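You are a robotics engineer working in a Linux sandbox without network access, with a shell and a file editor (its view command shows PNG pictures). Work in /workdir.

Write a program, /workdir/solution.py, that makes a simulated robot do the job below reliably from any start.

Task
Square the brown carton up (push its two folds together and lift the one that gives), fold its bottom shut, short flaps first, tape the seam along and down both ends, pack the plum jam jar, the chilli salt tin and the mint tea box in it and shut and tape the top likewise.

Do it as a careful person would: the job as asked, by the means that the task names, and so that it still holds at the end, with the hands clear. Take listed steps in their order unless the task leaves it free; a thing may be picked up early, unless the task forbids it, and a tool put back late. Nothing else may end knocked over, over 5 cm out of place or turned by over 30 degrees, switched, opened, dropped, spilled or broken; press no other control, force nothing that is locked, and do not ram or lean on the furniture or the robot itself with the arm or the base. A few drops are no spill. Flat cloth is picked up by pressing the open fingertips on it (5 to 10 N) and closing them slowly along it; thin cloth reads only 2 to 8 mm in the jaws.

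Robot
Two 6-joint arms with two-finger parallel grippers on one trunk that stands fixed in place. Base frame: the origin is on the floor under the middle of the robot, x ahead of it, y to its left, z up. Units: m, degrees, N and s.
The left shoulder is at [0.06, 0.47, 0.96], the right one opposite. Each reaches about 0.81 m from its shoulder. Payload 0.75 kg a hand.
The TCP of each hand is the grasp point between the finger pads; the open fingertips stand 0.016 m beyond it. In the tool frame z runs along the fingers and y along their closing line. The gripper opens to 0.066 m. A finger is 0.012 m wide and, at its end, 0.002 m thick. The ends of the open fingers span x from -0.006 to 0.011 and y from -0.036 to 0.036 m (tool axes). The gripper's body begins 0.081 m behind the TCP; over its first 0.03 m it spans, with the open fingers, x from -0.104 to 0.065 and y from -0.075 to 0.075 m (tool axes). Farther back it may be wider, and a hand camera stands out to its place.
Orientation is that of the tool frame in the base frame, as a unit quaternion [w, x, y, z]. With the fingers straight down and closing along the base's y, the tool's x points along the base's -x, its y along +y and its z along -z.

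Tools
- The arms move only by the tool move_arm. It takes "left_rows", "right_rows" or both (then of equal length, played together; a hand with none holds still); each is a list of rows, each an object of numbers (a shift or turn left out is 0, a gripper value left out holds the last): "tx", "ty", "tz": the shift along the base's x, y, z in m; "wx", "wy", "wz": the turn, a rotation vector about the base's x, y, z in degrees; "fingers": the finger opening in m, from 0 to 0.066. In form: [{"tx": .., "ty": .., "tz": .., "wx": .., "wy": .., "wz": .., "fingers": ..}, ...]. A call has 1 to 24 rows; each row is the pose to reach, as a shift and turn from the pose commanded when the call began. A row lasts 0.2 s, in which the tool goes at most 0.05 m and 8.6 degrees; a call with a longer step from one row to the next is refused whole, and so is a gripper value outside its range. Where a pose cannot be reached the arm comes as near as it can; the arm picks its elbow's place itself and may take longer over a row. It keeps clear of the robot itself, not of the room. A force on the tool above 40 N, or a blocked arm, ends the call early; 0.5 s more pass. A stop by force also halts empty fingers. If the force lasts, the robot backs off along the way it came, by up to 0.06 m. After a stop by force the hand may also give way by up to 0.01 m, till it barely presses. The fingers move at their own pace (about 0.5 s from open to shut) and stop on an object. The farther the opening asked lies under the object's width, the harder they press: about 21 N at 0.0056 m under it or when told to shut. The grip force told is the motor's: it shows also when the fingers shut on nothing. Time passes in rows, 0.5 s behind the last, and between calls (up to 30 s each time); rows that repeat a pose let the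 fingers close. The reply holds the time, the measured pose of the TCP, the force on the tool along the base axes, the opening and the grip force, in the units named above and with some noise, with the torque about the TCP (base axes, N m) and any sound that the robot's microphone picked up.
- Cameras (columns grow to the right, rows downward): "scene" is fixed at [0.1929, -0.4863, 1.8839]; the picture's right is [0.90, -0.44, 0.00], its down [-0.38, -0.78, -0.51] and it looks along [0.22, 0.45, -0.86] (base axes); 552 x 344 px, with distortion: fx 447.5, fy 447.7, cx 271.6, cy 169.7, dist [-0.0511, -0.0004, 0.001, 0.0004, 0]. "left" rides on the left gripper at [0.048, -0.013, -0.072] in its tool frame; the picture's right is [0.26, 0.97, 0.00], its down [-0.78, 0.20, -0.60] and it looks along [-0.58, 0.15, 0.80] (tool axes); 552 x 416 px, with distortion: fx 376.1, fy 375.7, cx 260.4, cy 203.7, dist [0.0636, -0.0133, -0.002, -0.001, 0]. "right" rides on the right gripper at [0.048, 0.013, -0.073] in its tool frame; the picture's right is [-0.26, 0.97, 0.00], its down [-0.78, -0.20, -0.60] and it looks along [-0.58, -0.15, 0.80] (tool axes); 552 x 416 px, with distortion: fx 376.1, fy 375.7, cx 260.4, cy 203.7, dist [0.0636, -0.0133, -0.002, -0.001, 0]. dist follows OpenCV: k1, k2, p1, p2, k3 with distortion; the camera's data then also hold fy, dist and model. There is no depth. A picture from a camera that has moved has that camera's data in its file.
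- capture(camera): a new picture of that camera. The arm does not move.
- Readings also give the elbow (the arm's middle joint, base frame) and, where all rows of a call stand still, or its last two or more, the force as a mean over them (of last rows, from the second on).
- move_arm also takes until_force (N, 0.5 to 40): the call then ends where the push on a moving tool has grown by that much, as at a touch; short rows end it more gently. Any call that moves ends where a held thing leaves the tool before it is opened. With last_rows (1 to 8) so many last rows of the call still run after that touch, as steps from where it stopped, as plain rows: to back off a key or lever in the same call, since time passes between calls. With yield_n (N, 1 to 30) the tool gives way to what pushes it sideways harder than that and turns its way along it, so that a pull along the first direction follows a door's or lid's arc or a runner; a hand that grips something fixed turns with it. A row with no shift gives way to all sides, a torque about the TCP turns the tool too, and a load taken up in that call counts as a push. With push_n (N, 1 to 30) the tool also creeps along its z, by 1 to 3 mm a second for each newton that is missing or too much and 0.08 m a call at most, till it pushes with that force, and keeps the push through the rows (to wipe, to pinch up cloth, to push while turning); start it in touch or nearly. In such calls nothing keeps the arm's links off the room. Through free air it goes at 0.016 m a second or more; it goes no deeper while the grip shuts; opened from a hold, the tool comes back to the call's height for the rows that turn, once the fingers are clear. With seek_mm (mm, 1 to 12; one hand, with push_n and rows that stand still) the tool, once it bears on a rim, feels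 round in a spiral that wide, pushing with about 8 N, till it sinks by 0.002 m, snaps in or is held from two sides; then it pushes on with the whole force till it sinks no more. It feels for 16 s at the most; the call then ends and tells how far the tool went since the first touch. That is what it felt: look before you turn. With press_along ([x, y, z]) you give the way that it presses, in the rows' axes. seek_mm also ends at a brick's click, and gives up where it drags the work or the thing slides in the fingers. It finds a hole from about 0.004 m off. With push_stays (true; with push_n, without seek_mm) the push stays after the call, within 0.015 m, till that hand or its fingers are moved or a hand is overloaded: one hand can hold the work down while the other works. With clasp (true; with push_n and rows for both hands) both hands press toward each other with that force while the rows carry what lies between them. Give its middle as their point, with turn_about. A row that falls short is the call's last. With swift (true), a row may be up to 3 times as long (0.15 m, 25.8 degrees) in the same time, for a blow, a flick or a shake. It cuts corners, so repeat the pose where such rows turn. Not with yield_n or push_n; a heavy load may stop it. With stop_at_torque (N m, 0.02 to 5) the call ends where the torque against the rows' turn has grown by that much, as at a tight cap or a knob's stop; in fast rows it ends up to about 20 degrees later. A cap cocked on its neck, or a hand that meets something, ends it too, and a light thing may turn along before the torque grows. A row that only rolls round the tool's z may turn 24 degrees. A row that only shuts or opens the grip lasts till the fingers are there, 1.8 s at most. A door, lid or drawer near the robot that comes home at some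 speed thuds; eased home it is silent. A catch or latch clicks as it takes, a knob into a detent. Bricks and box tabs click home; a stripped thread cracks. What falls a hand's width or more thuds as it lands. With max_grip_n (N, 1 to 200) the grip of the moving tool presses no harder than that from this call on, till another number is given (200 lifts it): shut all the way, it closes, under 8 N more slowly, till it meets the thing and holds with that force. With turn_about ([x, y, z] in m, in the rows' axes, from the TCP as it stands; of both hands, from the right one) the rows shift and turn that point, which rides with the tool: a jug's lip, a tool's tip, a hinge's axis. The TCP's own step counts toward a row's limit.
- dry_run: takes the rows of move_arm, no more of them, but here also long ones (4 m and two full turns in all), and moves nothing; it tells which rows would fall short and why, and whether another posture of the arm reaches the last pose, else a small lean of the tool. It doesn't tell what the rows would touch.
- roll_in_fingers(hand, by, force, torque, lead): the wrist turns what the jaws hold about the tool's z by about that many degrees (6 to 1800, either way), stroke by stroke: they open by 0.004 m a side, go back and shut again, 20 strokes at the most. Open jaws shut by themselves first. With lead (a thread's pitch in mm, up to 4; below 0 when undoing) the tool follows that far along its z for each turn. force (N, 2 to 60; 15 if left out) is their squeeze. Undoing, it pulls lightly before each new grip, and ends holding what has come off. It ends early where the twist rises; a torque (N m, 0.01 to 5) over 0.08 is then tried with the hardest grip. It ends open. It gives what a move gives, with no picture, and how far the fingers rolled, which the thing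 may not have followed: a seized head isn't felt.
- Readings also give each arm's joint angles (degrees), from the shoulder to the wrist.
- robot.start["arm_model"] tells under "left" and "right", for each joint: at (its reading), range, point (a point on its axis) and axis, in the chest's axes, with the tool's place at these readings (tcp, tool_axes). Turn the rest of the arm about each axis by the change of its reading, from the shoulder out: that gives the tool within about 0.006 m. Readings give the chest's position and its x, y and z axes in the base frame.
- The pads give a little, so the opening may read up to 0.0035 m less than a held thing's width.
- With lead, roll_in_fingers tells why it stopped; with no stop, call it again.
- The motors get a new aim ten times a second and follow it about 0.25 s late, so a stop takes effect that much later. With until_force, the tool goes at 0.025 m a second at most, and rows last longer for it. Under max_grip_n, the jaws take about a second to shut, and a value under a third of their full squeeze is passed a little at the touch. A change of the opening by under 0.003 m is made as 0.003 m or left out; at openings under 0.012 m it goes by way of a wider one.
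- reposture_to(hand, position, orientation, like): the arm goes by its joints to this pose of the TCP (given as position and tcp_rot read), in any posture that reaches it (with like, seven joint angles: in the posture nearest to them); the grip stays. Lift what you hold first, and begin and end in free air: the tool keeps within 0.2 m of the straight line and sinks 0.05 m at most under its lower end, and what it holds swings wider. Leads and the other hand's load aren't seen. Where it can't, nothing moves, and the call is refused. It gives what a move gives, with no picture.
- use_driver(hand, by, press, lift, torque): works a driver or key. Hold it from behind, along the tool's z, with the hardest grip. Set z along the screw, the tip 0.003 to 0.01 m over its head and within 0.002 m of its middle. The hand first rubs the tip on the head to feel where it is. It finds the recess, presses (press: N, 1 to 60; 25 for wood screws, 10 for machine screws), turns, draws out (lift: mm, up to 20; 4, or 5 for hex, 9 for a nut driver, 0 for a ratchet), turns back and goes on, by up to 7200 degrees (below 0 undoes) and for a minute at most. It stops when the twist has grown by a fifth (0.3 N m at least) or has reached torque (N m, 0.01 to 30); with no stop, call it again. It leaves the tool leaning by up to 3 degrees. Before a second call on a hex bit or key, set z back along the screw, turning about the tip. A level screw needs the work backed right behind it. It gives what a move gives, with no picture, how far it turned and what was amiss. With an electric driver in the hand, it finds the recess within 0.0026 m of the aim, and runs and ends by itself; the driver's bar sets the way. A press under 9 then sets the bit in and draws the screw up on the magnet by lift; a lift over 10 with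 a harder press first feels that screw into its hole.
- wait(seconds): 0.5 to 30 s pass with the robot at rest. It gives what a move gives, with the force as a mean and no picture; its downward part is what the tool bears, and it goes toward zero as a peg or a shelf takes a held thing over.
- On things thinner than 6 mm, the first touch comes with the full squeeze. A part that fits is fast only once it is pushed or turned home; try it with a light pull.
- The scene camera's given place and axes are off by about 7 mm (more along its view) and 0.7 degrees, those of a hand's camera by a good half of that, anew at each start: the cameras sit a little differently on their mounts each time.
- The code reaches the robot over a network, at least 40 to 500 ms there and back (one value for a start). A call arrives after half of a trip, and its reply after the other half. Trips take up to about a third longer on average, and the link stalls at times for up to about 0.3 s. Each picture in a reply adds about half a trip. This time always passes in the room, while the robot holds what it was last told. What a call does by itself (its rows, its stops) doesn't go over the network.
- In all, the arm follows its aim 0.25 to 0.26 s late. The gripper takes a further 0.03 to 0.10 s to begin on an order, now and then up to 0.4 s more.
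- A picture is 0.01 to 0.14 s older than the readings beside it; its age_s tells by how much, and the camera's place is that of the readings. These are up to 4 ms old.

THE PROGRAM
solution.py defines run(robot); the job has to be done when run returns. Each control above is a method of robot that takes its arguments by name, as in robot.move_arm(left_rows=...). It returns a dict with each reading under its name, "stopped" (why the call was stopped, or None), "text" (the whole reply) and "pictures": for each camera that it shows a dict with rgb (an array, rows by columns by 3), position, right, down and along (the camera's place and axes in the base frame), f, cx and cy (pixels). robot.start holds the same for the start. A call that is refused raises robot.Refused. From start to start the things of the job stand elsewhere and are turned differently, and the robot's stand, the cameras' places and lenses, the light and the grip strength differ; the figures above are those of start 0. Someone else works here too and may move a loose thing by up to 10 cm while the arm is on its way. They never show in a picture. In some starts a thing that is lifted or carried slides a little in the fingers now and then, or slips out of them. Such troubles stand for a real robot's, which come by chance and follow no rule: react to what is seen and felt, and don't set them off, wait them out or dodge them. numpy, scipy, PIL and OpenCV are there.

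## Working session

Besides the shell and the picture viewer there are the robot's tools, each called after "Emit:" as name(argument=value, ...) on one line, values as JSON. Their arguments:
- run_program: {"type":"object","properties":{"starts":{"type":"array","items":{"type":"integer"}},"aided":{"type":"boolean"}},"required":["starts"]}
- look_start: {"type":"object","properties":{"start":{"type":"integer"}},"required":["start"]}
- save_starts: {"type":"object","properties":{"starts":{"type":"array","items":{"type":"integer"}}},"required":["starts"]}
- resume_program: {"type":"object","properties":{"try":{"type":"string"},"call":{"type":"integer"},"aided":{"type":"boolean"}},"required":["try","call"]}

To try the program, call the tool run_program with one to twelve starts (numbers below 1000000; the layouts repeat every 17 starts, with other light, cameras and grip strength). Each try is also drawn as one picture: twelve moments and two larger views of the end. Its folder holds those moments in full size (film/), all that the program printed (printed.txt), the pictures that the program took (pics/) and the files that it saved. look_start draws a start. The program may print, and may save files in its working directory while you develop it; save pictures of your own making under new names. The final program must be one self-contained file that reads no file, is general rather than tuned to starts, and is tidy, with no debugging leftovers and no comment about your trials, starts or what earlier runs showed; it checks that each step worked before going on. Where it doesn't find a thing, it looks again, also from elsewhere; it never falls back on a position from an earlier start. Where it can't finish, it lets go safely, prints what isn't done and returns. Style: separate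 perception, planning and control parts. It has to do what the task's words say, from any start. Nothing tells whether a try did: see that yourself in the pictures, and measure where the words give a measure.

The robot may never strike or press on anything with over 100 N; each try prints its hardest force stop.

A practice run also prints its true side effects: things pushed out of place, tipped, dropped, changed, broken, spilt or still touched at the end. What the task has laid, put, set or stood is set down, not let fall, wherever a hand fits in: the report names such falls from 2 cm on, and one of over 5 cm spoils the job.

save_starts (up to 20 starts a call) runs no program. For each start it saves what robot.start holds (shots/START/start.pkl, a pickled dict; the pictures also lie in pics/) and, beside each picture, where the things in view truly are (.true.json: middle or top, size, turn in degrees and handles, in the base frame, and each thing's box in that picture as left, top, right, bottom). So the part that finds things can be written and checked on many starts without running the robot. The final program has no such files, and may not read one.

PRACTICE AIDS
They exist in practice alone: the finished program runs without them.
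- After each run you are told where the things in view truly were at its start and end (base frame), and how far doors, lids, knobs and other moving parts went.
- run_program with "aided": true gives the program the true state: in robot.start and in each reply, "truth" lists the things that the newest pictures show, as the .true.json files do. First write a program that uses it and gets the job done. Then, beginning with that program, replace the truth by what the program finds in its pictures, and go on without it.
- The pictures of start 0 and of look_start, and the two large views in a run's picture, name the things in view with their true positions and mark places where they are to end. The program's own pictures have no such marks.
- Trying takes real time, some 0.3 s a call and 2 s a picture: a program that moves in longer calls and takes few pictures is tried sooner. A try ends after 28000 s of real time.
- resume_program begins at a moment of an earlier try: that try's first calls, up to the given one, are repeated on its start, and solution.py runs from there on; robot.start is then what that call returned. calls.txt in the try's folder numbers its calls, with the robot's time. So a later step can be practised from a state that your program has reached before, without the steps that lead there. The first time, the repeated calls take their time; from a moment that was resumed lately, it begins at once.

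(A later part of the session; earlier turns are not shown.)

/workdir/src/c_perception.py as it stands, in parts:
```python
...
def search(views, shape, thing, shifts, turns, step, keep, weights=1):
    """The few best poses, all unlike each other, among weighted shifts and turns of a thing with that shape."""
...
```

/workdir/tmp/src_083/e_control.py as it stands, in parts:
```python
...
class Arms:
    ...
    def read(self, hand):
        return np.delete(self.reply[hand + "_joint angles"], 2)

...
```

```bash
cd /workdir && cat dev/lib.py | head -70; ls runs | tail -12; grep -n "" runs/084_start180/dev.txt | awk -F: '{print}' | grep -n "close_top\|shutting and taping its top" | head
```

```text
import glob,pickle,json,os,sys,time
for f in sorted(glob.glob('/workdir/src/[a-f]_*.py')): exec(compile(open(f).read(),f,'exec'))
np.set_printoptions(precision=3,suppress=True,linewidth=200)
def truths(n):
    T={}
    for f in glob.glob(f'/workdir/shots/{n}/pics/*.true.json'):
        t=json.load(open(f)); T.update({a['name']:a for a in (t if isinstance(t,list) else t['things'])})
    return T
def true_flat(T):
    for k,d in (('back wall',-.075),('left wall',.105),('right wall',-.105)):
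        w=T.get('brown carton '+k)
        if w:
            yaw=heading(-vec(*w['axis'])); return Flat(vec(*w['centre'][:2],TABLE)-rz(yaw)@vec(0,d,0),yaw)
def true_gun(T):
    g=T.get('red tape gun')
    if g: return Gun(vec(*g['centre'])+rz(g['yaw'])@vec(.1415,-.0505,0),g['yaw'])
def true_items(T):
    return {i.name:Standing(vec(*T[i.name]['centre'][:2],T[i.name]['foot_top_z'][1]),wrap(T[i.name]['yaw'],90),i) for i in ITEMS if i.name in T}
def save(ims,cols=3,scale=1.,out='/workdir/tmp/m.png'):
    ims=[cv2.resize(np.ascontiguousarray(i),None,fx=scale,fy=scale,interpolation=cv2.INTER_CUBIC if scale>1 else cv2.INTER_AREA) for i in ims]
    h=max(i.shape[0] for i in ims); w=max(i.shape[1] for i in ims); W=np.zeros((h*((len(ims)+cols-1)//cols),w*min(cols,len(ims)),3),'u1')
    for k,i in enumerate(ims): W[k//cols*h:k//cols*h+i.shape[0],k%cols*w:k%cols*w+i.shape[1]]=i if i.ndim==3 else i[...,None]
    cv2.imwrite(out,W[...,::-1])
def start(n): return pickle.load(open(f'/workdir/shots/{n}/start.pkl','rb'))
def load(run):
    L=pickle.load(open(sorted(glob.glob(f'/workdir/runs/{run}*/log.pkl'),key=len)[0],'rb'))
    for v in L: v['picture']['rgb']=cv2.imdecode(v.pop('jpg'),1); v['T']={t['name']:t for t in v['truth'] or []}
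    return L
ERR0={LEFT:np.zeros(15),RIGHT:np.zeros(15),'scene':np.zeros(6)}
def mkview(v,E=ERR0):
    r=v['reply']; q={h:np.delete(r[h+'_joint angles'],2) for h in SIDE}
    parts=[p for h in SIDE for p in arm_parts(h,q[h]+E[h][6:12],r[h+'_gripper_width'])]
    w=View(v['camera'],v['picture'],q.get(v['camera']),E[v['camera']],parts); w.rgb=v['picture']['rgb']; return w
def draw(w,edges=None,boxes=(),k=1,col=(0,255,0)):
    im=cv2.resize(w.rgb,None,fx=k,fy=k,interpolation=cv2.INTER_CUBIC); m=cv2.resize(w.free,None,fx=k,fy=k)<.5; im[m]=im[m]*.7+vec(0,0,70)
    if edges is not None:
        for u in w.camera.project(edges.points[w.sees(edges.points,boxes)]): cv2.circle(im,tuple(np.round((u+.5)*k-.5).astype(int)),1,col,-1)
    return im if w.name=='scene' else im[::-1,::-1]
def startview(n,cam='scene'):
    s=start(n); return mkview(dict(camera=cam,picture=s['pictures'][cam],reply=s))
RUNS62=(102,105,109,110,113,117)
def load62(n):
    L=load(f'062_start{n}'); E=pickle.load(open(f'/workdir/tmp/E{n}.pkl','rb')); T={}
    for v in L: T.update(v['T'])
    return L,E,T
def st(v): return eval(v['state'].replace(', sure=True','').replace(', sure=False',''),dict(globals(),array=np.array,Item=lambda name,**k: next(i for i in ITEMS if i.name==name)))
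def lview(v):
    d,arms,E=st(v); return mkview(v,E)
def pics(run,idx,cols=3,scale=1.):
    L=load(run); save([L[i]['picture']['rgb'] if L[i]['camera']=='scene' else L[i]['picture']['rgb'][::-1,::-1] for i in idx],cols,scale); return L
083_start5
083_start8
084_start170
084_start174
084_start175
084_start178
084_start180
084_start181
084_start182
084_start183
084_start184
084_start186
351:351:> 374 t=585 close_top pic 120
352:352:> 374 t=585 close_top/close pic 120
353:353:> 374 t=585 close_top/close/see_shut pic 120
355:355:> 377 t=585 close_top/close/centre_carton pic 123
356:356:> 377 t=585 close_top/close/shut_top pic 123
357:357:> 377 t=585 close_top/close/shut_top/tuck_short_top pic 123
381:381:> 402 t=629 close_top/close/shut_top/fold_outer pic 126
391:391:> 411 t=641 close_top/close/shut_top/fold_outer/press_bar pic 126
394:394:> 414 t=642 close_top/close/take_gun pic 128
398:398:> 418 t=649 close_top/close/take_gun/grip_handle pic 130
```

```bash
cd /workdir && cat dev/harness.py; cat dev/sum.py
```

```text
# ---- development harness ----
import pickle, traceback, glob, os, time, sys, functools
np.set_printoptions(precision=4, suppress=True, linewidth=250)
DEV = open('dev.txt', 'w', buffering=1)
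def log(*a): print(*a, file=DEV)
def mm(v): return '[' + ' '.join('%.0f' % (1000 * x) for x in v) + ']'
def ints(v): return '[' + ' '.join('?' if x is None else '%.0f' % x for x in v) + ']'
def true_carton(T, like):
    g = lambda n: T.get('brown carton ' + n)
    l, r, f = g('left wall'), g('right wall'), T.get('brown carton')
    if not (l or r): return None
    w, sign = (l, 1) if l else (r, -1)
    if w['centre'][2] < .755:
        yaw = heading(-vec(*w['axis'])); return Flat(vec(*w['centre'][:2], TABLE) - rz(yaw) @ vec(0, .105 * sign, 0), yaw)
    if l and r: a, b = vec(*l['centre']), vec(*r['centre']); c = (a + b) / 2; yaw = wrap(heading(a - b) - 90)
    elif f: yaw = wrap(f['yaw'] + 90); c = vec(*w['centre']) - rz(yaw) @ Y * .107 * sign
    else: return None
    l = w
    att = 'lying' if abs(l['axis'][2]) < .7 else 'upright' if l['axis'][2] * UPSIGN > 0 else 'bottom up'
    names = dict(lying=('bottom', 'top', ('left', 'right', 'front', 'back')), upright=('top', 'bottom', ('left', 'right', 'back', 'front')))
    up, lo, ws = names['upright' if att == 'upright' else 'lying']
    fl = lambda e, d: tuple((g(f'{w} {e} flap') or {}).get('now', x if like else None) for w, x in zip(ws, d))
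    sh = (90 - l['now']) * (-1 if att == 'upright' else 1)
    return Carton(c, yaw, att, sh, fl(up, getattr(like, 'upper', (0,) * 4)), fl(lo, getattr(like, 'lower', (0,) * 4)), getattr(like, 'play', (0,) * 4))
UPSIGN = -1
def true_gun(T):
    g = T.get('red tape gun')
    if g: return Gun(vec(*g['centre']) + rz(g['yaw']) @ vec(.1415, -.0505, 0), g['yaw'])
def true_item(T, i):
    if i.name in T: return Standing(vec(*T[i.name]['centre'][:2], T[i.name]['foot_top_z'][1]), wrap(T[i.name]['yaw'], 90), i)
def show(t):
    if t is None: return 'None'
    s = f'{mm(t.centre)} {t.yaw:.1f}'
    return s + (f' {t.attitude[:3]} {t.shear:.0f} {ints(t.upper)}' if isinstance(t, Carton) else '')
class Rec:
    def __init__(s, robot):
        s.r = robot; s.start = robot.start; s.Refused = robot.Refused; s.log = []; s.truth = {}; s.fresh = {}; s.calls = 0; s.last = robot.start; s.job = None; s.where = []; s.shown = ''; s.see(robot.start)
    def see(s, r):
        if r.get('truth'): s.fresh.update({t['name']: t for t in r['truth']}); s.truth.update(s.fresh); s.tc = true_carton(s.fresh, None) or getattr(s, 'tc', None)
    def __getattr__(s, name):
        def call(**k):
            try: r = getattr(s.r, name)(**k)
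            except s.Refused as e: log('   REFUSED', name, e); s.calls += 1; raise
            s.calls += 1
            if name == 'capture':
                s.see(r); p = r['pictures'][k['camera']]
                s.log.append(dict(camera=k['camera'], picture={a: b for a, b in p.items() if a != 'rgb'}, jpg=cv2.imencode('.png', p['rgb'])[1], reply={a: b for a, b in s.last.items() if a not in ('pictures', 'truth')}, truth=r.get('truth'), where='/'.join(s.where), state=state(s.job)))
            else:
                s.last = r; s.fresh = {}; s.see(r)
                odd = [l[:170] for l in r['text'].split('\n') if not l.startswith(('left_', 'right_', 'chest', 't:', 'left joints', 'right joints', 'stops so'))]
                s.odd = ' '.join(odd).replace('heard: ', '')
                if odd and name != 'move_arm': log('   !', r['t'], odd)
            return r
        return call
    def save(s): pickle.dump(s.log, open('log.pkl', 'wb'))
def state(j):
    with np.printoptions(precision=9, threshold=10 ** 9, linewidth=10 ** 6):
        return repr((dict((k, v) for k, v in vars(j).items() if k not in ('arms', 'eyes', 'robot')), {h: replace(a, load=a.load._replace(parts=())) for h, a in j.arms.arm.items()}, j.eyes.errors))
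def restore(j, text, reply):
    d, j.arms.arm, j.eyes.errors = eval(text, dict(globals(), array=np.array, Item=lambda name, **k: next(i for i in ITEMS if i.name == name), Hold=lambda **k: HANGING if 'swing' in k else Hold(**k))); vars(j).update(d); j.arms.reply = reply
    if j.hold: j.arms.carry(LEFT, gun_load(j.hold))
STATES = []
def traced(name, f):
    @functools.wraps(f)
    def g(s, *a, **k):
        r = s.arms.robot; r.where.append(name)
        STATES.append((r.calls, '/'.join(r.where), state(s), {a: b for a, b in s.arms.reply.items() if a not in ('pictures', 'truth')}))
        log(f'> {r.calls} t={s.arms.reply["t"]:.0f} {"/".join(r.where)} pic {len(r.log)}')
        try: return f(s, *a, **k)
        except Trouble as e:
            if not hasattr(e, 'told'): e.told = 1; log('TROUBLE', name, e)
            raise
        finally: r.where.pop()
    return g
QUIET = ('steps', 'obstacles', 'expect', 'travel', 'step_aside', 'locate', 'approach', 'approach_carton', 'roll', 'roller', 'correct_roller', 'set_hold', 'at_work', 'long_hover', 'see_carton', 'see_gun', 'see_thing', 'attempt', 'succeeds')
for cls in (Bench, Job):
    for n_, f_ in list(vars(cls).items()):
        if callable(f_) and not n_.startswith('_') and n_ not in QUIET: setattr(cls, n_, traced(n_, f_))
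def true_roller(j):
    r = j.arms.robot; g = r.fresh.get('red tape gun'); c = getattr(r, 'tc', None)
    if not g or not isinstance(c, Carton): return None
    o = vec(*c.centre[:2], c.centre[2] + .0505); C = c.axes.T @ (vec(*g['centre']) - o); H = c.axes.T @ (vec(*g['handles'][0]) - o); d = H - C
    lam = np.degrees(np.arctan2(d[1], d[2])) - 10.3; G = rx(-lam) @ np.column_stack([-Z, -Y, -X]); p = C + G @ vec(.1415, -.0505, 0); p[0] = C[0] + (C[0] - H[0]) * 1.45
    return p, lam, g['tilt']
def gunstate(j):
    t = true_roller(j); r = j.arms.reply; tau = jacobian(LEFT, j.arms.read(LEFT)).T @ np.r_[r['left_contact_force'], r['left_ft_torque']]
    return (f"TRUE {mm(t[0])} lean {t[1]:.0f} tilt {t[2]}" if t else '') + f' t6 {tau[5]:.2f} push{ints(j.arms.arm[LEFT].push @ j.carton.axes)}'
_send = Arms.send
def send(s, orders, options):
    try: _send(s, orders, options)
    finally:
        if WATCH: s.robot.see(s.robot.r.capture(camera=SCENE)); s.robot.calls += 1
        f = sys._getframe(1)
        last = ''
        while f and f.f_code.co_name in ('send3', 'play', 'follow', 'move', 'shift', 'grip', 'settle', 'travel', 'roll', 'step_aside'): last = f.f_code.co_name; f = f.f_back
        j = s.robot.job; c = true_carton(s.robot.fresh, None); taping = j.hold and isinstance(j.carton, Carton) and not any('_gun' in w for w in s.robot.where)
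        log(f'   {s.robot.calls} {f.f_code.co_name} {last} n{len(orders)}', *[f'{h[0].upper()} lack{mm(s.lack(h))} ' + (f'w{1000 * s.width(h):.1f}' if taping else f'F{ints(s.force(h))} w{1000 * s.width(h):.0f}') for h in SIDE if h in orders[0]],
            'roller ' + mm(j.roller()) + ' ' + gunstate(j) if taping else '', '| ' + show(c) if c and show(c) != s.robot.shown else '', '!' + s.robot.odd if s.robot.odd else '')
        s.robot.shown = show(c) if c else s.robot.shown
        STATES.append((s.robot.calls, '.', state(j), {a: b for a, b in s.reply.items() if a not in ('pictures', 'truth')}))
Arms.send = send
_locate = Bench.locate
def locate(s, name, find, guesses, hands, spare):
    r = s.arms.robot; shares = []; t0 = time.process_time(); n0 = len(r.log)
    def spy(*a):
        out = find(*a); shares.append(round(float(out[1]), 2)); return out
    try: found = _locate(s, name, spy, guesses, hands, spare)
    except Trouble:
        found = None
        if not SUBST: log(f'  = {name} pics {n0}.. shares {shares} NOT FOUND'); raise
    g = guesses[0]; T = r.fresh
    true = true_carton(T, found or g) if name == 'carton' else true_gun(T) if name == 'tape gun' else true_item(T, g.item)
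    bad = true is not None and (found is None or type(found) != type(true) or np.linalg.norm((found.centre - true.centre)[:2]) > .012 or getattr(found, 'attitude', 0) != getattr(true, 'attitude', 0)
                                or ((not isinstance(true, Standing) or true.item.square) and abs(wrap(found.yaw - true.yaw, 90 if isinstance(true, Standing) else 360)) > 6)
                                or (isinstance(true, Carton) and np.abs(np.subtract(found.upper, true.upper)).max() > 20))
    log(f'  = {name} pics {n0}.. shares {shares} cpu {time.process_time() - t0:.1f} found {show(found)} true {show(true)}', 'BAD' * bool(bad))
    if bad and SUBST:
        if isinstance(true, Carton): true = replace(true, centre=vec(*true.centre[:2], (found or g).centre[2] if (found or g).attitude == true.attitude else MIDDLE_HEIGHT[true.attitude]))
        return true
    if found is None: raise Trouble(name + ' not found')
    return found
Bench.locate = locate
def spy(name, text):
    f = globals()[name]
    def g(*a):
        out = f(*a); log('  =', name, text(a, out)); return out
    globals()[name] = g
spy('find_roller', lambda a, o: f'{mm(o[0] - a[1])} {o[1]:.2f}')
spy('find_seam', lambda a, o: f'{1000 * (o[0].centre - a[1].centre) @ a[1].axes[:, 0]:.1f} {o[0].yaw - a[1].yaw:.1f} {o[1]:.2f}')
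spy('find_bare', lambda a, o: {k: int(v) for k, v in o.items()})
SUBST, RESUME, CODE, WATCH = False, None, None, False
_run, _init = run, Job.__init__
def init(s, robot): _init(s, robot); robot.job = s
Job.__init__ = init
def run(robot):
    r = Rec(robot)
    try:
        if RESUME:
            j = Job(r) if 'left_joint angles' in r.start else None
            calls, where, text, reply = [x for x in pickle.load(open(glob.glob(f'/workdir/runs/{RESUME[0]}/states.pkl')[0], 'rb')) if x[0] == RESUME[1]][-1]
            if j is None: r.start = r.last = reply; j = Job(r)
            restore(j, text.replace(', sure=True', '').replace(', sure=False', ''), reply); r.calls = calls; CODE(j)
        elif CODE: CODE(Job(r))
        else: _run(r)
    except Exception as e:
        log(traceback.format_exc() if not isinstance(e, Trouble) else repr(e)); print('EXC', '/'.join(f.name for f in traceback.extract_tb(e.__traceback__) if f.name != 'g'), repr(e))
    r.save(); pickle.dump(STATES, open('states.pkl', 'wb'))
def from_step(j, name):
    names = [n for n, _ in j.steps()]
    for n, step in j.steps()[next(i for i, n in enumerate(names) if name in n):]:
        if not j.attempt(n, step): return
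import sys,glob,re
for d in sorted(glob.glob(f'/workdir/runs/{sys.argv[1]}*')):
    L=open(d+'/dev.txt').read().split('\n'); print('==',d.split('/')[-1]); where=''
    for l in L:
        if l.startswith('>'): where=l
        if 'TROUBLE' in l or 'BAD' in l or 'NOT FOUND' in l or 'REFUSED' in l or 'Error' in l or (re.search(r' !.*(?!rip|snap)',l) and re.sub(r'rip|snap|,| ','',l.split(' !')[-1])): print('  ',where[2:60],'|',re.sub(' +',' ',l)[:200])
    sh=[max(map(float,m.group(1).split(','))) for l in L for m in [re.search(r'shares \[(.*?)\]',l)] if m]
    print('   lowest shares',sorted(sh)[:4],'roller',[l.split()[-1] for l in L if 'find_roller' in l],'bare',[sum(map(int,re.findall(r': (\d+)',l))) for l in L if 'find_bare' in l])
```

```bash
cd /workdir && sed -n 432,500p runs/084_start180/dev.txt | cut -c1-210
```

```text
> 444 t=691 close_top/close/tape_seam/see_roller pic 131
  = find_roller [-1 -7 0] 0.86
  = find_seam 4.6 -1.0 2.33
   446 tape_seam move n1 R lack[0 -1 1] w0.0 roller [-17 -91 11] TRUE [-9 -114 5] lean 5 tilt 93 t6 0.38 push[0 0 -9] | [386 23 790] -42.0 upr -0 [90 90 89 89] 
> 446 t=692 close_top/close/tape_seam/lay pic 132
   447 lay roll n2 L lack[10 6 15] w21.8 roller [-11 -82 -3] TRUE [-4 -121 -10] lean 3 tilt 91 t6 0.14 push[0 0 -9] | [398 36 790] -42.0 upr -0 [90 90 89 89] 
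   448 lay roll n18 L lack[6 3 21] w21.8 roller [-12 -5 -9] TRUE [-9 -122 -14] lean 12 tilt 90 t6 0.12 push[0 0 -9] | [450 91 790] -41.0 upr -0 [90 90 89 89] 
   449 lay roll n9 L lack[2 0 7] w21.7 roller [4 -68 5] TRUE [4 -181 -1] lean 1 tilt 92 t6 -0.05 push[0 0 -3]  
   450 lay roll n3 L lack[3 0 21] w21.7 roller [-4 -69 -8] TRUE [-2 -181 -15] lean 1 tilt 90 t6 -0.08 push[0 0 -11]  
   451 lay roll n18 L lack[6 2 24] w21.7 roller [-7 -5 -12] TRUE [-2 -121 -20] lean 10 tilt 91 t6 0.11 push[0 0 -11] | [454 96 790] -41.0 upr -0 [90 90 89 89] !snap
   452 lay roll n9 L lack[2 -1 7] w21.7 roller [-12 -68 5] TRUE [-8 -185 -4] lean 1 tilt 93 t6 -0.10 push[0 0 -3] | [455 97 790] -41.0 upr -0 [90 90 89 89] 
   453 lay roll n3 L lack[2 -1 22] w21.7 roller [-20 -67 -9] TRUE [-14 -182 -17] lean -0 tilt 91 t6 -0.13 push[0 0 -11]  
   454 lay roll n18 L lack[6 3 24] w21.7 roller [-21 -4 -12] TRUE [-15 -122 -20] lean 10 tilt 91 t6 0.09 push[0 0 -11]  
> 454 t=712 close_top/close/tape_seam/lay pic 132
   455 lay roll n2 L lack[7 1 19] w21.7 roller [-13 -5 -7] TRUE [-9 -121 -16] lean 10 tilt 91 t6 0.03 push[0 0 -9]  
   456 lay roll n21 L lack[6 3 20] w21.7 roller [-13 73 -8] TRUE [-7 -120 -16] lean 23 tilt 91 t6 0.04 push[0 0 -9] | [505 152 790] -41.0 upr -0 [90 90 89 89] 
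   457 lay roll n6 L lack[5 2 18] w21.7 roller [-11 89 -7] TRUE [-6 -121 -14] lean 28 tilt 91 t6 -0.01 push[0 0 -9] | [516 164 790] -41.0 upr -0 [90 90 89 89] 
   458 lay roll n13 L lack[2 -0 8] w21.7 roller [1 0 4] TRUE [6 -207 -5] lean 10 tilt 93 t6 -0.12 push[0 0 -3]  
   459 lay roll n3 L lack[2 -0 19] w21.7 roller [-4 1 -7] TRUE [2 -205 -15] lean 9 tilt 91 t6 -0.09 push[0 0 -11]  
   460 lay roll n21 L lack[1 -2 21] w21.7 roller [-4 84 -11] TRUE [1 -127 -19] lean 22 tilt 91 t6 -0.09 push[0 0 -11]  
   461 lay roll n6 L lack[6 2 23] w21.7 roller [-7 89 -12] TRUE [-2 -122 -18] lean 27 tilt 90 t6 0.05 push[0 0 -11]  
   462 lay roll n13 L lack[1 0 8] w21.7 roller [-11 -1 4] TRUE [-9 -209 -4] lean 10 tilt 93 t6 -0.13 push[0 0 -3]  
   463 lay roll n3 L lack[-0 -0 16] w21.7 roller [-14 3 -4] TRUE [-11 -207 -13] lean 10 tilt 92 t6 -0.04 push[0 0 -11]  
   464 lay roll n21 L lack[2 -3 23] w21.7 roller [-21 84 -12] TRUE [-15 -125 -20] lean 22 tilt 91 t6 -0.13 push[0 0 -11]  
   465 lay roll n6 L lack[5 2 22] w21.7 roller [-19 89 -11] TRUE [-16 -121 -17] lean 27 tilt 91 t6 0.06 push[0 0 -11]  
   466 tape_seam move n4 R lack[1 -1 1] w0.0 roller [-19 89 -10] TRUE [-15 -122 -17] lean 28 tilt 91 t6 0.06 push[0 0 -11]  
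   467 tape_seam move n6 R lack[5 9 30] w0.0 roller [-19 89 -11] TRUE [-13 -121 -17] lean 28 tilt 91 t6 0.05 push[0 0 -11]  
> 467 t=745 close_top/close/tape_far_end pic 132
   468 tape_far_end roll n7 L lack[5 0 21] w21.7 roller [-13 104 -11] TRUE [-10 -121 -17] lean 34 tilt 91 t6 -0.03 push[0 0 -10] | [526 174 790] -41.0 upr -0 [90 90 89 89] 
   469 tape_far_end roll n6 L lack[6 5 10] w21.7 roller [-7 105 1] TRUE [-4 -121 -4] lean 42 tilt 91 t6 0.03 push[0 0 -5] | [527 174 790] -41.0 upr -0 [90 90 89 89] 
   470 tape_far_end roll n14 L lack[3 6 -1] w21.7 roller [-0 120 -6] TRUE [2 -121 -9] lean 58 tilt 91 t6 -0.06 push[0 0 -1] | [536 184 790] -40.0 upr -0 [90 90 89 89] !rip
   471 tape_far_end roll n3 L lack[13 22 -3] w21.7 roller [-2 91 0] TRUE [-2 -150 -4] lean 62 tilt 91 t6 -0.31 push[0 -8 0]  !snap
> 471 t=753 close_top/close/tape_far_end/lay pic 132
   472 lay roll n1 L lack[13 22 -3] w21.7 roller [-2 91 0] TRUE [-2 -151 -3] lean 63 tilt 91 t6 -0.29 push[0 -8 0]  
   473 lay roll n5 L lack[12 22 -4] w21.7 roller [-2 92 -24] TRUE [-1 -150 -27] lean 63 tilt 90 t6 -0.15 push[0 -8 0]  
   474 lay roll n4 L lack[7 11 6] w21.7 roller [4 108 -14] TRUE [6 -134 -16] lean 61 tilt 91 t6 -0.08 push[0 0 -3]  
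   475 lay roll n4 L lack[18 32 3] w21.7 roller [2 80 -4] TRUE [4 -162 -7] lean 63 tilt 90 t6 -0.31 push[0 -10 0]  
   476 lay roll n5 L lack[18 32 -2] w21.7 roller [4 80 -25] TRUE [4 -162 -28] lean 63 tilt 90 t6 -0.21 push[0 -10 0]  
   477 lay roll n4 L lack[5 9 4] w21.7 roller [-10 110 -11] TRUE [-7 -131 -14] lean 61 tilt 91 t6 0.03 push[-0 0 -3]  
   478 lay roll n4 L lack[16 26 2] w21.7 roller [-13 85 -2] TRUE [-11 -156 -5] lean 63 tilt 90 t6 -0.26 push[0 -10 0]  
   479 lay roll n5 L lack[15 26 -3] w21.6 roller [-9 87 -23] TRUE [-8 -155 -27] lean 63 tilt 90 t6 -0.24 push[0 -10 0]  
   480 tape_far_end roll n10 L lack[8 12 4] w21.6 roller [-4 85 -33] TRUE [-2 -155 -38] lean 50 tilt 91 t6 -0.21 push[0 -4 -0]  
   481 tape_far_end roll n4 L lack[9 11 2] w21.6 roller [-2 85 -35] TRUE [-1 -156 -39] lean 43 tilt 92 t6 -0.20 push[-0 -4 -0]  
   482 tape_far_end roll n4 L lack[9 13 2] w21.6 roller [-1 83 -37] TRUE [-0 -157 -43] lean 37 tilt 92 t6 -0.19 push[-0 -4 -0]  
   483 tape_far_end roll n4 L lack[9 13 1] w21.6 roller [-1 82 -39] TRUE [0 -157 -46] lean 32 tilt 92 t6 -0.20 push[-0 -4 -0]  
   484 tape_far_end roll n4 L lack[11 13 2] w21.6 roller [-2 82 -43] TRUE [-2 -156 -50] lean 25 tilt 93 t6 -0.16 push[-0 -4 -0]  
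   485 tape_far_end roll n11 L lack[5 6 -1] w21.7 roller [-1 141 -39] TRUE [-7 -134 -44] lean 36 tilt 93 t6 -0.10 push[0 0 0] | [556 215 790] -36.0 upr -0 [90 90 89 89] 
   486 tape_far_end roll n6 L lack[1 0 3] w21.7 roller [-1 163 37] TRUE [-6 -111 31] lean 31 tilt 93 t6 -0.19 push[0 0 0]  
   487 close shift n6 R lack[4 1 5] w0.0 roller [-1 164 40] TRUE [-3 -111 33] lean 31 tilt 93 t6 -0.15 push[0 0 0]  
   488 close shift n2 R lack[-1 -3 2] w0.0 roller [-1 164 40] TRUE [-4 -110 33] lean 30 tilt 93 t6 -0.16 push[0 0 0]  
> 488 t=780 close_top/close/put_gun pic 132
   489 put_gun travel n21 L lack[-1 1 -0] F[3 -2 -3] w22  | [556 215 790] -36.0 upr -0 [90 90 89 90] !rip, snap
   490 put_gun travel n7 L lack[-3 4 -5] F[-1 1 1] w22  | [571 217 790] -40.0 upr -0 [90 90 89 90] 
   491 put_gun move n2 L lack[-2 5 -3] F[-0 -0 1] w22  | [580 216 790] -43.0 upr -0 [90 90 89 90] 
   492 put_gun settle n1 L lack[-2 1 -0] F[1 -2 1] w22   
   493 put_gun settle n1 L lack[1 -3 -0] F[3 -1 -4] w22   
   494 put_gun settle n1 L lack[1 -2 1] F[0 -0 -1] w22   
   495 put_gun move n8 L lack[-2 -2 -1] F[0 1 2] w22  | [580 216 790] -43.0 upr -0 [90 90 89 89] 
   496 put_gun move n9 L lack[-15 -2 -23] F[-7 7 34] w22  | [594 197 790] -52.0 upr -0 [90 90 89 89] 
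   497 put_gun move n1 L lack[-15 -2 -23] F[-4 6 32] w22   
> 497 t=795 close_top/close/put_gun/release_handle pic 132
   498 release_handle grip n1 L lack[2 -4 3] F[1 -0 2] w50   
   499 release_handle shift n5 L lack[3 -3 1] F[-1 0 -2] w50   
   500 put_gun move n2 L lack[5 1 4] F[-0 0 -1] w50   
   503 locate step_aside n21 L lack[1 2 -1] F[1 -0 -1] w50   
   504 locate step_aside n4 L lack[-0 2 0] F[-0 -1 -2] w50   
   505 locate travel n9 L lack[3 -0 3] F[-2 2 -1] w66   
   508 locate travel n7 L lack[-1 2 -1] F[2 -1 -0] w66   
   511 locate travel n6 L lack[0 -0 2] F[-3 1 0] w66   
```

```bash
cd /workdir && sed -n 392,432p runs/084_start180/dev.txt | cut -c1-210; cat src/b_models.py | sed -n 1,27p; sed -n 196,277p src/d_planning2.py
```

```text
   412 press_bar move n2 R lack[7 -5 1] F[-1 -0 17] w0   
  = carton pics 126.. shares [0.8] cpu 0.7 found [383 14 790] -41.9 upr -0 [90 90 90 90] true [376 14 790] -41.4 upr -0 [90 90 90 86] 
> 414 t=642 close_top/close/take_gun pic 128
   415 approach travel n21 L lack[-0 0 -1] F[2 -1 -1] w50   
   416 approach travel n2 L lack[-1 0 -3] F[2 0 -1] w50   
  = tape gun pics 128.. shares [0.86] cpu 0.3 found [560 418 769] 7.4 true [555 421 769] 8.0 
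> 418 t=649 close_top/close/take_gun/grip_handle pic 130
   419 grip_handle move n3 L lack[-1 -1 3] F[0 1 1] w50   
   420 grip_handle settle n1 L lack[-2 1 -3] F[3 -0 -0] w50   
   421 grip_handle settle n1 L lack[2 -1 3] F[-3 2 0] w50   
   422 grip_handle settle n1 L lack[-1 1 -3] F[-0 -2 -2] w50   
   423 grip_handle move n4 L lack[1 0 -1] F[-0 -0 -0] w50   
   424 grip_handle grip n1 L lack[0 -0 -0] F[1 1 4] w22   
   425 take_gun shift n17 L lack[3 1 -0] F[0 -0 -6] w22   
   426 take_gun grip n1 L lack[3 1 -1] F[0 -0 -7] w22   
> 426 t=662 close_top/close/aim_roller pic 130
   427 aim_roller travel n21 L lack[0 -0 4] w21.7 roller [-46 211 88] TRUE [-82 219 88] lean -35 tilt 74 t6 0.03 push[0 0 0]  
   428 aim_roller travel n12 L lack[1 2 2] w21.7 roller [-58 -76 48] TRUE [-53 -78 43] lean 0 tilt 93 t6 -0.09 push[0 0 0]  
   429 aim_roller roll n3 L lack[0 1 1] w21.7 roller [-57 -70 23] TRUE [-53 -71 18] lean 0 tilt 93 t6 -0.08 push[0 0 0]  
   430 aim_roller roll n3 L lack[1 1 -6] w21.7 roller [-54 -69 18] TRUE [-49 -70 11] lean 1 tilt 94 t6 -0.22 push[0 0 -6]  
   431 aim_roller roll n2 L lack[1 0 1] w21.7 roller [-58 -63 11] TRUE [-55 -64 12] lean 0 tilt 93 t6 -0.03 push[0 0 -6]  
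> 431 t=673 close_top/close/aim_roller/see_roller pic 130
  = find_roller [4 -3 0] 0.73
  = find_seam 2.3 1.5 1.52
> 432 t=673 close_top/close/tape_near_end pic 131
   433 tape_near_end roll n2 L lack[-1 -1 2] w21.7 roller [-60 -68 28] TRUE [-56 -71 29] lean 1 tilt 93 t6 -0.06 push[0 0 0]  
   434 tape_near_end roll n7 L lack[2 1 4] w21.7 roller [-2 -141 -44] TRUE [2 -142 -43] lean 0 tilt 93 t6 -0.09 push[0 0 0]  
> 434 t=676 close_top/close/tape_near_end/lay pic 131
   435 lay roll n2 L lack[0 1 3] w21.7 roller [-0 -134 -53] TRUE [-0 -135 -52] lean -0 tilt 93 t6 -0.06 push[0 0 0]  
   436 lay roll n3 L lack[-8 -2 2] w22.3 roller [4 -107 -51] TRUE [3 -122 -53] lean 2 tilt 93 t6 0.72 push[-0 8 0]  !rip
   437 lay roll n7 L lack[-8 -4 4] w22.3 roller [4 -105 -10] TRUE [4 -122 -13] lean 3 tilt 93 t6 0.71 push[-0 8 0]  !snap, rip
   438 tape_near_end roll n2 L lack[-9 -4 1] w22.3 roller [4 -107 -0] TRUE [5 -121 -2] lean 3 tilt 94 t6 0.11 push[-0 3 1]  
   439 tape_near_end roll n5 L lack[-3 -2 -0] w21.7 roller [-0 -118 25] TRUE [1 -125 25] lean 2 tilt 93 t6 -0.07 push[0 0 0]  
> 439 t=683 close_top/close/tape_near_end/lay pic 131
   440 lay roll n3 L lack[-0 2 4] w21.7 roller [1 -97 21] TRUE [3 -102 21] lean 1 tilt 93 t6 -0.03 push[0 0 0]  
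   441 lay roll n4 L lack[1 1 -0] w21.7 roller [0 -100 11] TRUE [1 -106 10] lean 2 tilt 93 t6 -0.11 push[0 0 -9]  !rip
   442 lay roll n5 L lack[23 13 3] w21.8 roller [-11 -103 7] TRUE [-11 -113 6] lean 6 tilt 93 t6 0.58 push[0 0 -9]  
> 442 t=687 close_top/close/tape_seam pic 131
   443 tape_seam shift n6 R lack[1 -2 -0] w0.0 roller [-9 -92 11] TRUE [-8 -104 5] lean 6 tilt 93 t6 0.42 push[0 0 -9]  
   444 tape_seam move n5 R lack[-0 0 -1] w0.0 roller [-9 -92 11] TRUE [-10 -102 5] lean 5 tilt 93 t6 0.42 push[0 0 -9]  
> 444 t=691 close_top/close/tape_seam/see_roller pic 131


# ======================================================================================
# Models of the robot's body and of the things
# ======================================================================================

TABLE = 0.74                            # height of the table top
BOARD = 0.0035                          # thickness of the card
FLAP = 0.075                            # from a flap's crease to its free edge
HALF_LONG, HALF_SHORT = 0.107, 0.077    # from the carton's middle to its walls
LONG_CREASE, SHORT_CREASE = 0.0485, 0.0445
FLAT_TOP = 0.752                        # upper face of the flat carton
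MIDDLE_HEIGHT = {"lying": 0.819, "bottom up": 0.864, "upright": 0.7905}
ROLLER = 0.0115                         # radius of the tape gun's roller
TRAY = 0.744                            # floor of the tray that the things stand on
GUN_HEIGHT = 0.769                      # middle plane of the gun as it lies on the table

# A tint is how much redder than green, and greener than blue, a thing's top is than the table.
Item = namedtuple("Item", "name half height square grip tint")
ITEMS = (Item("plum jam jar", 0.0243, 0.062, False, 15.0, (-0.04, 0.18)),
         Item("chilli salt tin", 0.0255, 0.052, False, 12.0, (0.18, 0.36)),
         Item("mint tea box", 0.0252, 0.066, True, 8.0, (-0.49, 0.14)))

ROOM = [Box(vec(0.6, 0, TABLE - 0.05), np.eye(3), vec(0.6, 1.0, 0.05)),     # the table
        Box(vec(0, 0, 0.733), np.eye(3), vec(0.18, 0.6, 0.1))]              # the robot's deck




def barring(carton, along=-0.012, height=0.0, across=-0.023):
    """The right fingers laid across the seam, which holds both long flaps down."""
    R = carton.axes @ rz(-6) @ ry(62) @ DOWN
    return at_tip(carton.on_top(across, along, height) + 0.003 * R[:, 0], R)


# ---- The tape gun ----

WALL = HALF_LONG + 0.002 + ROLLER               # from the carton's middle to the roller on an end wall


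def gun_hover(grasp):
    return shifted(grasp, 0.11 * Z + 0.035 * unit(grasp.R[:, 0] * (1, 1, 0)))


def gun_grasp(gun):
    """The left hand round the gun's handle, askew as far as its last joint demands and leant as the deck allows."""
    for skew, lean in product(sorted(range(-24, 25, 2), key=abs), (25, 20, 15, 10, 5)):
        grasp = Pose(gun.point(-0.199, 0.033, -0.0025), rz(gun.yaw + skew) @ ry(-lean) @ DOWN @ rz(180), 0.05)
        way = np.array([postures(LEFT, reachable(LEFT, pose))[0]
                        for pose in (grasp, gun_hover(grasp), shifted(grasp, 0.2 * Z))])
        if (np.abs(way[:, 5]).max() < 164 and np.ptp(way[:, 5]) < 90
                and clearance(arm_parts(LEFT, way[0], grasp.opening), ROOM[1:]) > 0.012):
            return grasp
    raise OutOfReach("the left hand cannot take the tape gun")


def handy(gun, others):
    """Whether the left hand can take the gun as it lies."""
    with suppress(OutOfReach):
        q = postures(LEFT, reachable(LEFT, gun_grasp(gun)))[0]
        return not gun.flipped and clearance(arm_parts(LEFT, q, 0.05), others) > 0.008
    return False


def gun_load(hold, weight=4.0):
    return Load(weight, vec(0.05, 0, 0.06), hold.roller, [hold.roller + part @ hold.axes.T for part in GUN_PARTS])


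def relaying(gun, others):
    """The left hand round the end of the fallen gun's handle, and its poses as it lays the dangling gun out."""
    def way(turn):
        R = rz(GUN_REST.yaw + turn + 180 * gun.flipped) @ DOWN
        arc = [Pose(GUN_REST.point(0.012 - 0.274 * cosd(angle), 0.0335, 0.25 * sind(angle) - 0.0025), R, 0.0)
               for angle in np.linspace(80, 0, 9)]
        return [Pose(gun.point(-0.262, 0.0335, -0.0025), rz(gun.yaw + turn) @ DOWN, 0.046), shifted(arc[0], 0.05 * Z), *arc]

    def room(poses):
        ends = [postures(LEFT, reachable(LEFT, pose))[0] for pose in (poses[0], poses[1], poses[-1])]
        return min(clearance(arm_parts(LEFT, ends[0], 0.046), ROOM[1:] + others), min(map(joint_margin, ends)) / 1000)

    poses = max(way(0), way(180), key=room)
    if room(poses) < -0.003:
        raise OutOfReach("the left hand cannot get at the fallen tape gun")
    return poses[0], poses[1:]


DANGLING = Load(4.0, 0.12 * Z, TIP * Z, [box_outline(vec(-0.04, -0.075, 0.1), vec(0.04, 0.075, 0.275), 0.014)])


def rolling(hold, carton, along, height, lean, across=0.0):
    """Left hand with the roller so far along the seam and above the top, and the gun leant ahead so far."""
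    R = carton.axes @ rx(-lean) @ np.column_stack([-Z, -Y, -X]) @ hold.axes.T
    return Pose(carton.on_top(across, along, height) - R @ hold.roller, R, 0.0)


def inspecting(hand, carton):
    """A pose from which a hand's camera sees its end wall of the shut carton, and the top."""
    side = SIDE[hand]
    R = carton.axes @ (rz(-55) if hand == LEFT else rz(90)) @ ry(-10) @ DOWN
    return reachable(hand, looking(hand, carton.point(0, side * 0.09, 0.03), R, 0.24))


# ---- Packing ----

Grasp = namedtuple("Grasp", "thing pose")       # the thing's yaw is that of the hand
Slot = namedtuple("Slot", "along floor tilt")
SLOTS = (Slot(-0.062, 0.748, -3), Slot(0.002, 0.7445, 12), Slot(0.066, 0.748, 25))
GRIP_DEPTH = 0.01                               # of the tool's centre point under a thing's top
```

```bash
cd /workdir && cat > dev/near.py <<'E'
import sys,glob,re
for run in sys.argv[1:]:
  for d in sorted(glob.glob(f'/workdir/runs/{run}*')):
    try: L=open(d+'/dev.txt').read().split('\n')
    except: continue
    for i,l in enumerate(L):
        if re.match(r'> \d+ t=\d+ .*tape_near_end pic',l):
            rows=[]
            for m in L[i+1:]:
                if m.startswith('>') and 'tape_near_end' not in m: break
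                g=re.search(r'L lack\[(.*?)\].*roller \[(.*?)\] TRUE \[(.*?)\].*t6 (\S+)',m)
                if g: rows.append((g.group(2).split(),g.group(3).split(),g.group(4),'rip' in m))
            if len(rows)>=10:
                f=lambda r: f"{r[0][1]}/{r[1][1]},{r[1][2]}{'*' if r[3] else ''}"
                print(d[-12:],l.split()[3][6:9],'free',f(rows[1]),'wall',f(rows[3]),rows[3][2],' '.join(f(r) for r in rows[-4:]),rows[-1][2],len(rows))
E
python dev/near.py 079 080 081 082 083 084 | cut -c1-150
```

```text
/083_start10 bot free -141/-141,-42 wall -104/-122,-53 0.42 -120/-124,21 -97/-101,21 -99/-102,11* -76/-77,11* -0.07 10
/083_start10 top free -140/-140,-40 wall -107/-122,-53* 0.68 -118/-123,18 -97/-101,20 -97/-102,11* -76/-80,11* -0.04 10
/083_start13 bot free -139/-137,-42 wall -109/-122,-53 0.61 -119/-122,21 -96/-101,20 -98/-100,11* -73/-76,10* -0.10 10
/083_start13 top free -137/-137,-37 wall -109/-121,-56* 0.79 -118/-121,22 -97/-100,19 -99/-99,10* -75/-74,11* -0.12 10
/083_start13 top free -142/-141,-38 wall -109/-122,-53* 0.76 -117/-120,22 -95/-97,20 -98/-99,11* -73/-74,11* -0.05 10
/083_start13 top free -142/-139,-42 wall -108/-121,-53* 0.84 -116/-118,23 -95/-97,17 -97/-95,12* -78/-77,11* -0.07 10
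s/083_start5 bot free -139/-136,-42 wall -104/-122,-54 0.52 -116/-118,23 -95/-96,22 -96/-95,12* -74/-73,11* -0.06 10
s/083_start5 top free -140/-139,-34 wall -105/-121,-55* 0.79 -119/-120,19 -94/-95,17 -96/-94,16* -76/-75,15* -0.10 10
s/083_start8 bot free -137/-139,-43 wall -103/-123,-56 0.56 -120/-127,22 -97/-103,20 -100/-105,11* -75/-80,11* -0.06 10
s/083_start8 top free -139/-140,-39 wall -104/-123,-54* 0.71 -119/-125,22 -95/-101,17 -97/-99,12* -75/-78,11* -0.06 10
084_start174 bot free -138/-139,-44 wall -106/-121,-55 0.67 -119/-124,22 -96/-101,19 -97/-101,11* -76/-79,11* -0.08 10
084_start174 top free -139/-137,-43 wall -109/-120,-53* 0.76 -121/-126,24 -97/-102,19 -98/-99,11* -75/-78,11* -0.05 10
084_start175 bot free -136/-132,-41 wall -101/-123,-53 0.63 -117/-119,21 -97/-99,19 -98/-96,11* -83/-84,11* -0.13 10
084_start175 bot free -140/-139,-44 wall -105/-120,-54 0.66 -118/-120,21 -98/-101,20 -97/-99,11* -76/-77,11* -0.06 10
084_start175 top free -140/-139,-43 wall -104/-119,-54* 0.69 -116/-119,22 -95/-96,19 -97/-96,11* -74/-74,10* -0.09 10
084_start178 bot free -138/-138,-44 wall -107/-120,-54 0.65 -119/-121,22 -96/-98,19 -97/-98,11* -75/-76,11* -0.11 10
084_start178 top free -138/-137,-38 wall -107/-122,-56* 0.61 -119/-122,23 -95/-99,19 -97/-94,12* -72/-69,11* -0.14 10
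084_start180 bot free -141/-145,-42 wall -107/-121,-53 0.66 -119/-124,23 -97/-103,22 -97/-102,11* -74/-78,11* -0.12 10
084_start180 top free -141/-142,-43 wall -107/-122,-53* 0.72 -118/-125,25 -97/-102,21 -100/-106,10* -103/-113,6 0.58 10
084_start181 bot free -139/-138,-44 wall -109/-120,-53 0.62 -117/-121,22 -97/-98,21 -100/-100,11* -74/-74,11* -0.07 10
084_start181 top free -140/-139,-42 wall -109/-121,-53* 0.79 -117/-119,25 -96/-99,20 -98/-98,11* -74/-75,11* -0.10 10
084_start182 bot free -140/-138,-42 wall -101/-121,-55 0.59 -118/-118,22 -96/-95,21 -98/-94,11* -77/-73,11* -0.09 10
084_start182 top free -139/-139,-41 wall -95/-120,-56* 0.59 -115/-121,25 -97/-98,19 -96/-94,11* -75/-72,11* -0.10 10
084_start182 top free -140/-139,-45 wall -97/-119,-57* 0.65 -118/-118,21 -97/-97,18 -100/-96,11* -75/-71,11* -0.15 10
084_start183 bot free -137/-138,-43 wall -108/-121,-53 0.78 -118/-119,22 -96/-98,21 -99/-98,11* -75/-75,10* -0.04 10
084_start183 top free -139/-139,-44 wall -110/-122,-54* 0.77 -117/-122,23 -95/-99,19 -97/-98,11* -73/-73,11* -0.10 10
084_start186 bot free -140/-138,-42 wall -106/-122,-53 0.61 -117/-118,22 -101/-104,20 -100/-100,11* -76/-77,11* -0.07 10
084_start186 top free -142/-141,-40 wall -105/-122,-56* 0.64 -116/-120,21 -96/-100,19 -97/-98,11* -78/-81,12* -0.03 10
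```

```bash
cd /workdir && grep -n "put_gun" runs/084_start174/dev.txt | tail -12 | head -3; awk 'f||/> 4[56][0-9] .*close_top\/close\/put_gun pic/{f=1; print}' runs/084_start174/dev.txt | head -60 | cut -c1-200
```

```text
217:   232 put_gun travel n12 L lack[-0 1 -1] F[4 -2 -5] w22   
218:   233 put_gun move n2 L lack[-3 0 -3] F[-2 0 2] w22   
219:   234 put_gun settle n1 L lack[-1 0 1] F[0 0 0] w22   
> 459 t=764 close_top/close/put_gun pic 130
   460 put_gun travel n21 L lack[0 1 1] F[5 -2 -5] w22   
   461 put_gun travel n4 L lack[0 0 0] F[0 0 0] w0   !stopped in row 4 (left hand): the held thing left the tool; the commanded pose is now the measured one
TROUBLE put_gun a move was cut short: stopped in row 4 (left hand): the held thing left the tool; the commanded pose is now the measured one
> 461 t=771 let_go pic 130
> 461 t=771 let_go/note_losses pic 130
   462 let_go shift n5 L lack[-0 -2 12] F[0 -1 -2] w0 R lack[0 0 5] F[-3 -1 -0] w0   
   463 let_go shift n2 L lack[1 -2 11] F[1 -0 -2] w0   
   464 let_go shift n3 R lack[0 0 11] F[-0 0 -2] w0   
> 466 t=780 let_go/recover_gun pic 130
  = tape gun pics 130.. shares [0.0, 0.94, 0.96] cpu 4.3 found [617 247 769] -1.2 true [613 246 769] -1.0 
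   468 approach travel n8 L lack[0 -0 3] F[0 -1 1] w66   
   471 locate step_aside n8 L lack[1 1 0] F[1 0 -2] w66   
   472 locate travel n10 L lack[3 -0 1] F[-3 1 0] w66   
  = tape gun pics 131.. shares [0.36, 0.36, 0.36, 0.61, 0.61, 0.61] cpu 16.2 found [615 248 769] -1.0 true [613 246 769] -1.0 
   475 approach travel n9 L lack[-1 -1 -1] F[3 -1 1] w66  | [380 12 790] -39.3 upr 0 [90 90 90 90] 
   478 locate step_aside n8 L lack[1 1 -2] F[0 -0 -1] w66   
   479 locate travel n10 L lack[0 1 2] F[-3 2 -0] w66  | [380 13 790] -39.0 upr 0 [90 90 90 90] 
  = tape gun pics 135.. shares [0.37, 0.34, 0.35, 0.62, 0.62, 0.62] cpu 16.1 found [615 248 769] -0.9 true [613 246 769] -1.0 
   482 approach travel n9 L lack[-2 -0 -1] F[3 -1 1] w66  | [380 12 790] -39.3 upr 0 [90 90 90 90] 
   485 locate step_aside n8 L lack[0 3 1] F[-1 -0 -1] w66   
   486 locate travel n10 L lack[2 1 2] F[-2 2 -1] w66  | [380 13 790] -39.0 upr 0 [90 90 90 90] 
  = tape gun pics 139.. shares [0.37, 0.38, 0.36, 0.61, 0.61, 0.61] cpu 15.3 found [616 248 769] -0.9 true [613 246 769] -1.0 
   489 approach travel n9 L lack[-2 0 0] F[2 -1 1] w66  | [380 12 790] -39.3 upr 0 [90 90 90 90] 
   492 locate step_aside n8 L lack[-1 1 1] F[0 1 -2] w66   
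   493 locate travel n10 L lack[-0 0 0] F[-2 2 -1] w66  | [380 13 790] -39.0 upr 0 [90 90 90 90] 
  = tape gun pics 143.. shares [0.37, 0.38, 0.37, 0.61, 0.61, 0.61] cpu 16.1 found [615 248 769] -1.0 true [613 246 769] -1.0 
TROUBLE recover_gun a thing does not stay where it is
> 495 t=874 let_go pic 147
> 495 t=874 let_go/note_losses pic 147
   496 let_go shift n5 L lack[0 -1 2] F[-0 -0 -1] w66 R lack[-2 1 3] F[-2 0 -2] w0  | [380 12 790] -39.3 upr 0 [90 90 90 90] 
   497 let_go shift n1 L lack[-0 -1 1] F[-0 0 -2] w66   
> 499 t=887 let_go/recover_gun pic 147
  = tape gun pics 147.. shares [0.94] cpu 0.1 found [617 246 769] -1.2 true [613 246 769] -1.0 
   501 approach travel n8 L lack[-0 0 2] F[0 0 2] w66   
   504 locate step_aside n8 L lack[0 1 -0] F[0 0 -1] w66   
   505 locate travel n10 L lack[1 1 1] F[-2 2 0] w66  | [380 13 790] -39.0 upr 0 [90 90 90 90] 
  = tape gun pics 148.. shares [0.36, 0.36, 0.36, 0.61, 0.61, 0.61] cpu 14.9 found [615 248 769] -0.9 true [613 246 769] -1.0 
   508 approach travel n9 L lack[-1 -1 -1] F[2 -2 1] w66  | [380 12 790] -39.3 upr 0 [90 90 90 90] 
   511 locate step_aside n8 L lack[-0 2 0] F[0 -1 -2] w66   
   512 locate travel n10 L lack[1 1 2] F[-3 2 -1] w66  | [380 13 790] -39.0 upr 0 [90 90 90 90] 
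  = tape gun pics 152.. shares [0.38, 0.39, 0.36, 0.6, 0.6, 0.6] cpu 14.6 found [615 248 769] -1.0 true [613 246 769] -1.0 
   515 approach travel n9 L lack[-2 1 -1] F[3 -1 -0] w66  | [380 12 790] -39.3 upr 0 [90 90 90 90] 
   518 locate step_aside n8 L lack[-1 1 -1] F[-0 -1 -2] w66   
   519 locate travel n10 L lack[-1 0 2] F[-3 1 0] w66  | [380 13 790] -39.0 upr 0 [90 90 90 90] 
  = tape gun pics 156.. shares [0.37, 0.33, 0.35, 0.61, 0.61, 0.61] cpu 15.1 found [615 248 769] -1.0 true [613 246 769] -1.0 
   522 approach travel n9 L lack[-1 -0 -1] F[2 -1 0] w66  | [380 12 790] -39.3 upr 0 [90 90 90 90] 
   525 locate step_aside n8 L lack[1 1 -0] F[0 -1 -2] w66   
   526 locate travel n10 L lack[1 0 3] F[-3 1 -1] w66  | [380 13 790] -39.0 upr 0 [90 90 90 90] 
  = tape gun pics 160.. shares [0.38, 0.34, 0.34, 0.62, 0.62, 0.62] cpu 14.2 found [615 248 769] -1.0 true [613 246 769] -1.0 
TROUBLE recover_gun a thing does not stay where it is
> 528 t=973 let_go pic 164
> 528 t=973 let_go/note_losses pic 164
   529 let_go shift n5 L lack[0 0 1] F[0 -1 -1] w66 R lack[-1 0 3] F[-2 -0 -2] w0  | [380 12 790] -39.3 upr 0 [90 90 90 90] 
   530 let_go shift n1 L lack[-0 0 0] F[0 0 -2] w66   
> 532 t=985 let_go/recover_gun pic 164
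  = tape gun pics 164.. shares [0.94] cpu 0.1 found [617 246 769] -1.2 true [613 246 769] -1.0 
   534 approach travel n8 L lack[-1 0 3] F[1 -0 2] w66   
   537 locate step_aside n8 L lack[1 1 0] F[0 -1 -2] w66   
   538 locate travel n10 L lack[0 -1 1] F[-4 1 0] w66  | [380 13 790] -39.0 upr 0 [90 90 90 90] 
```

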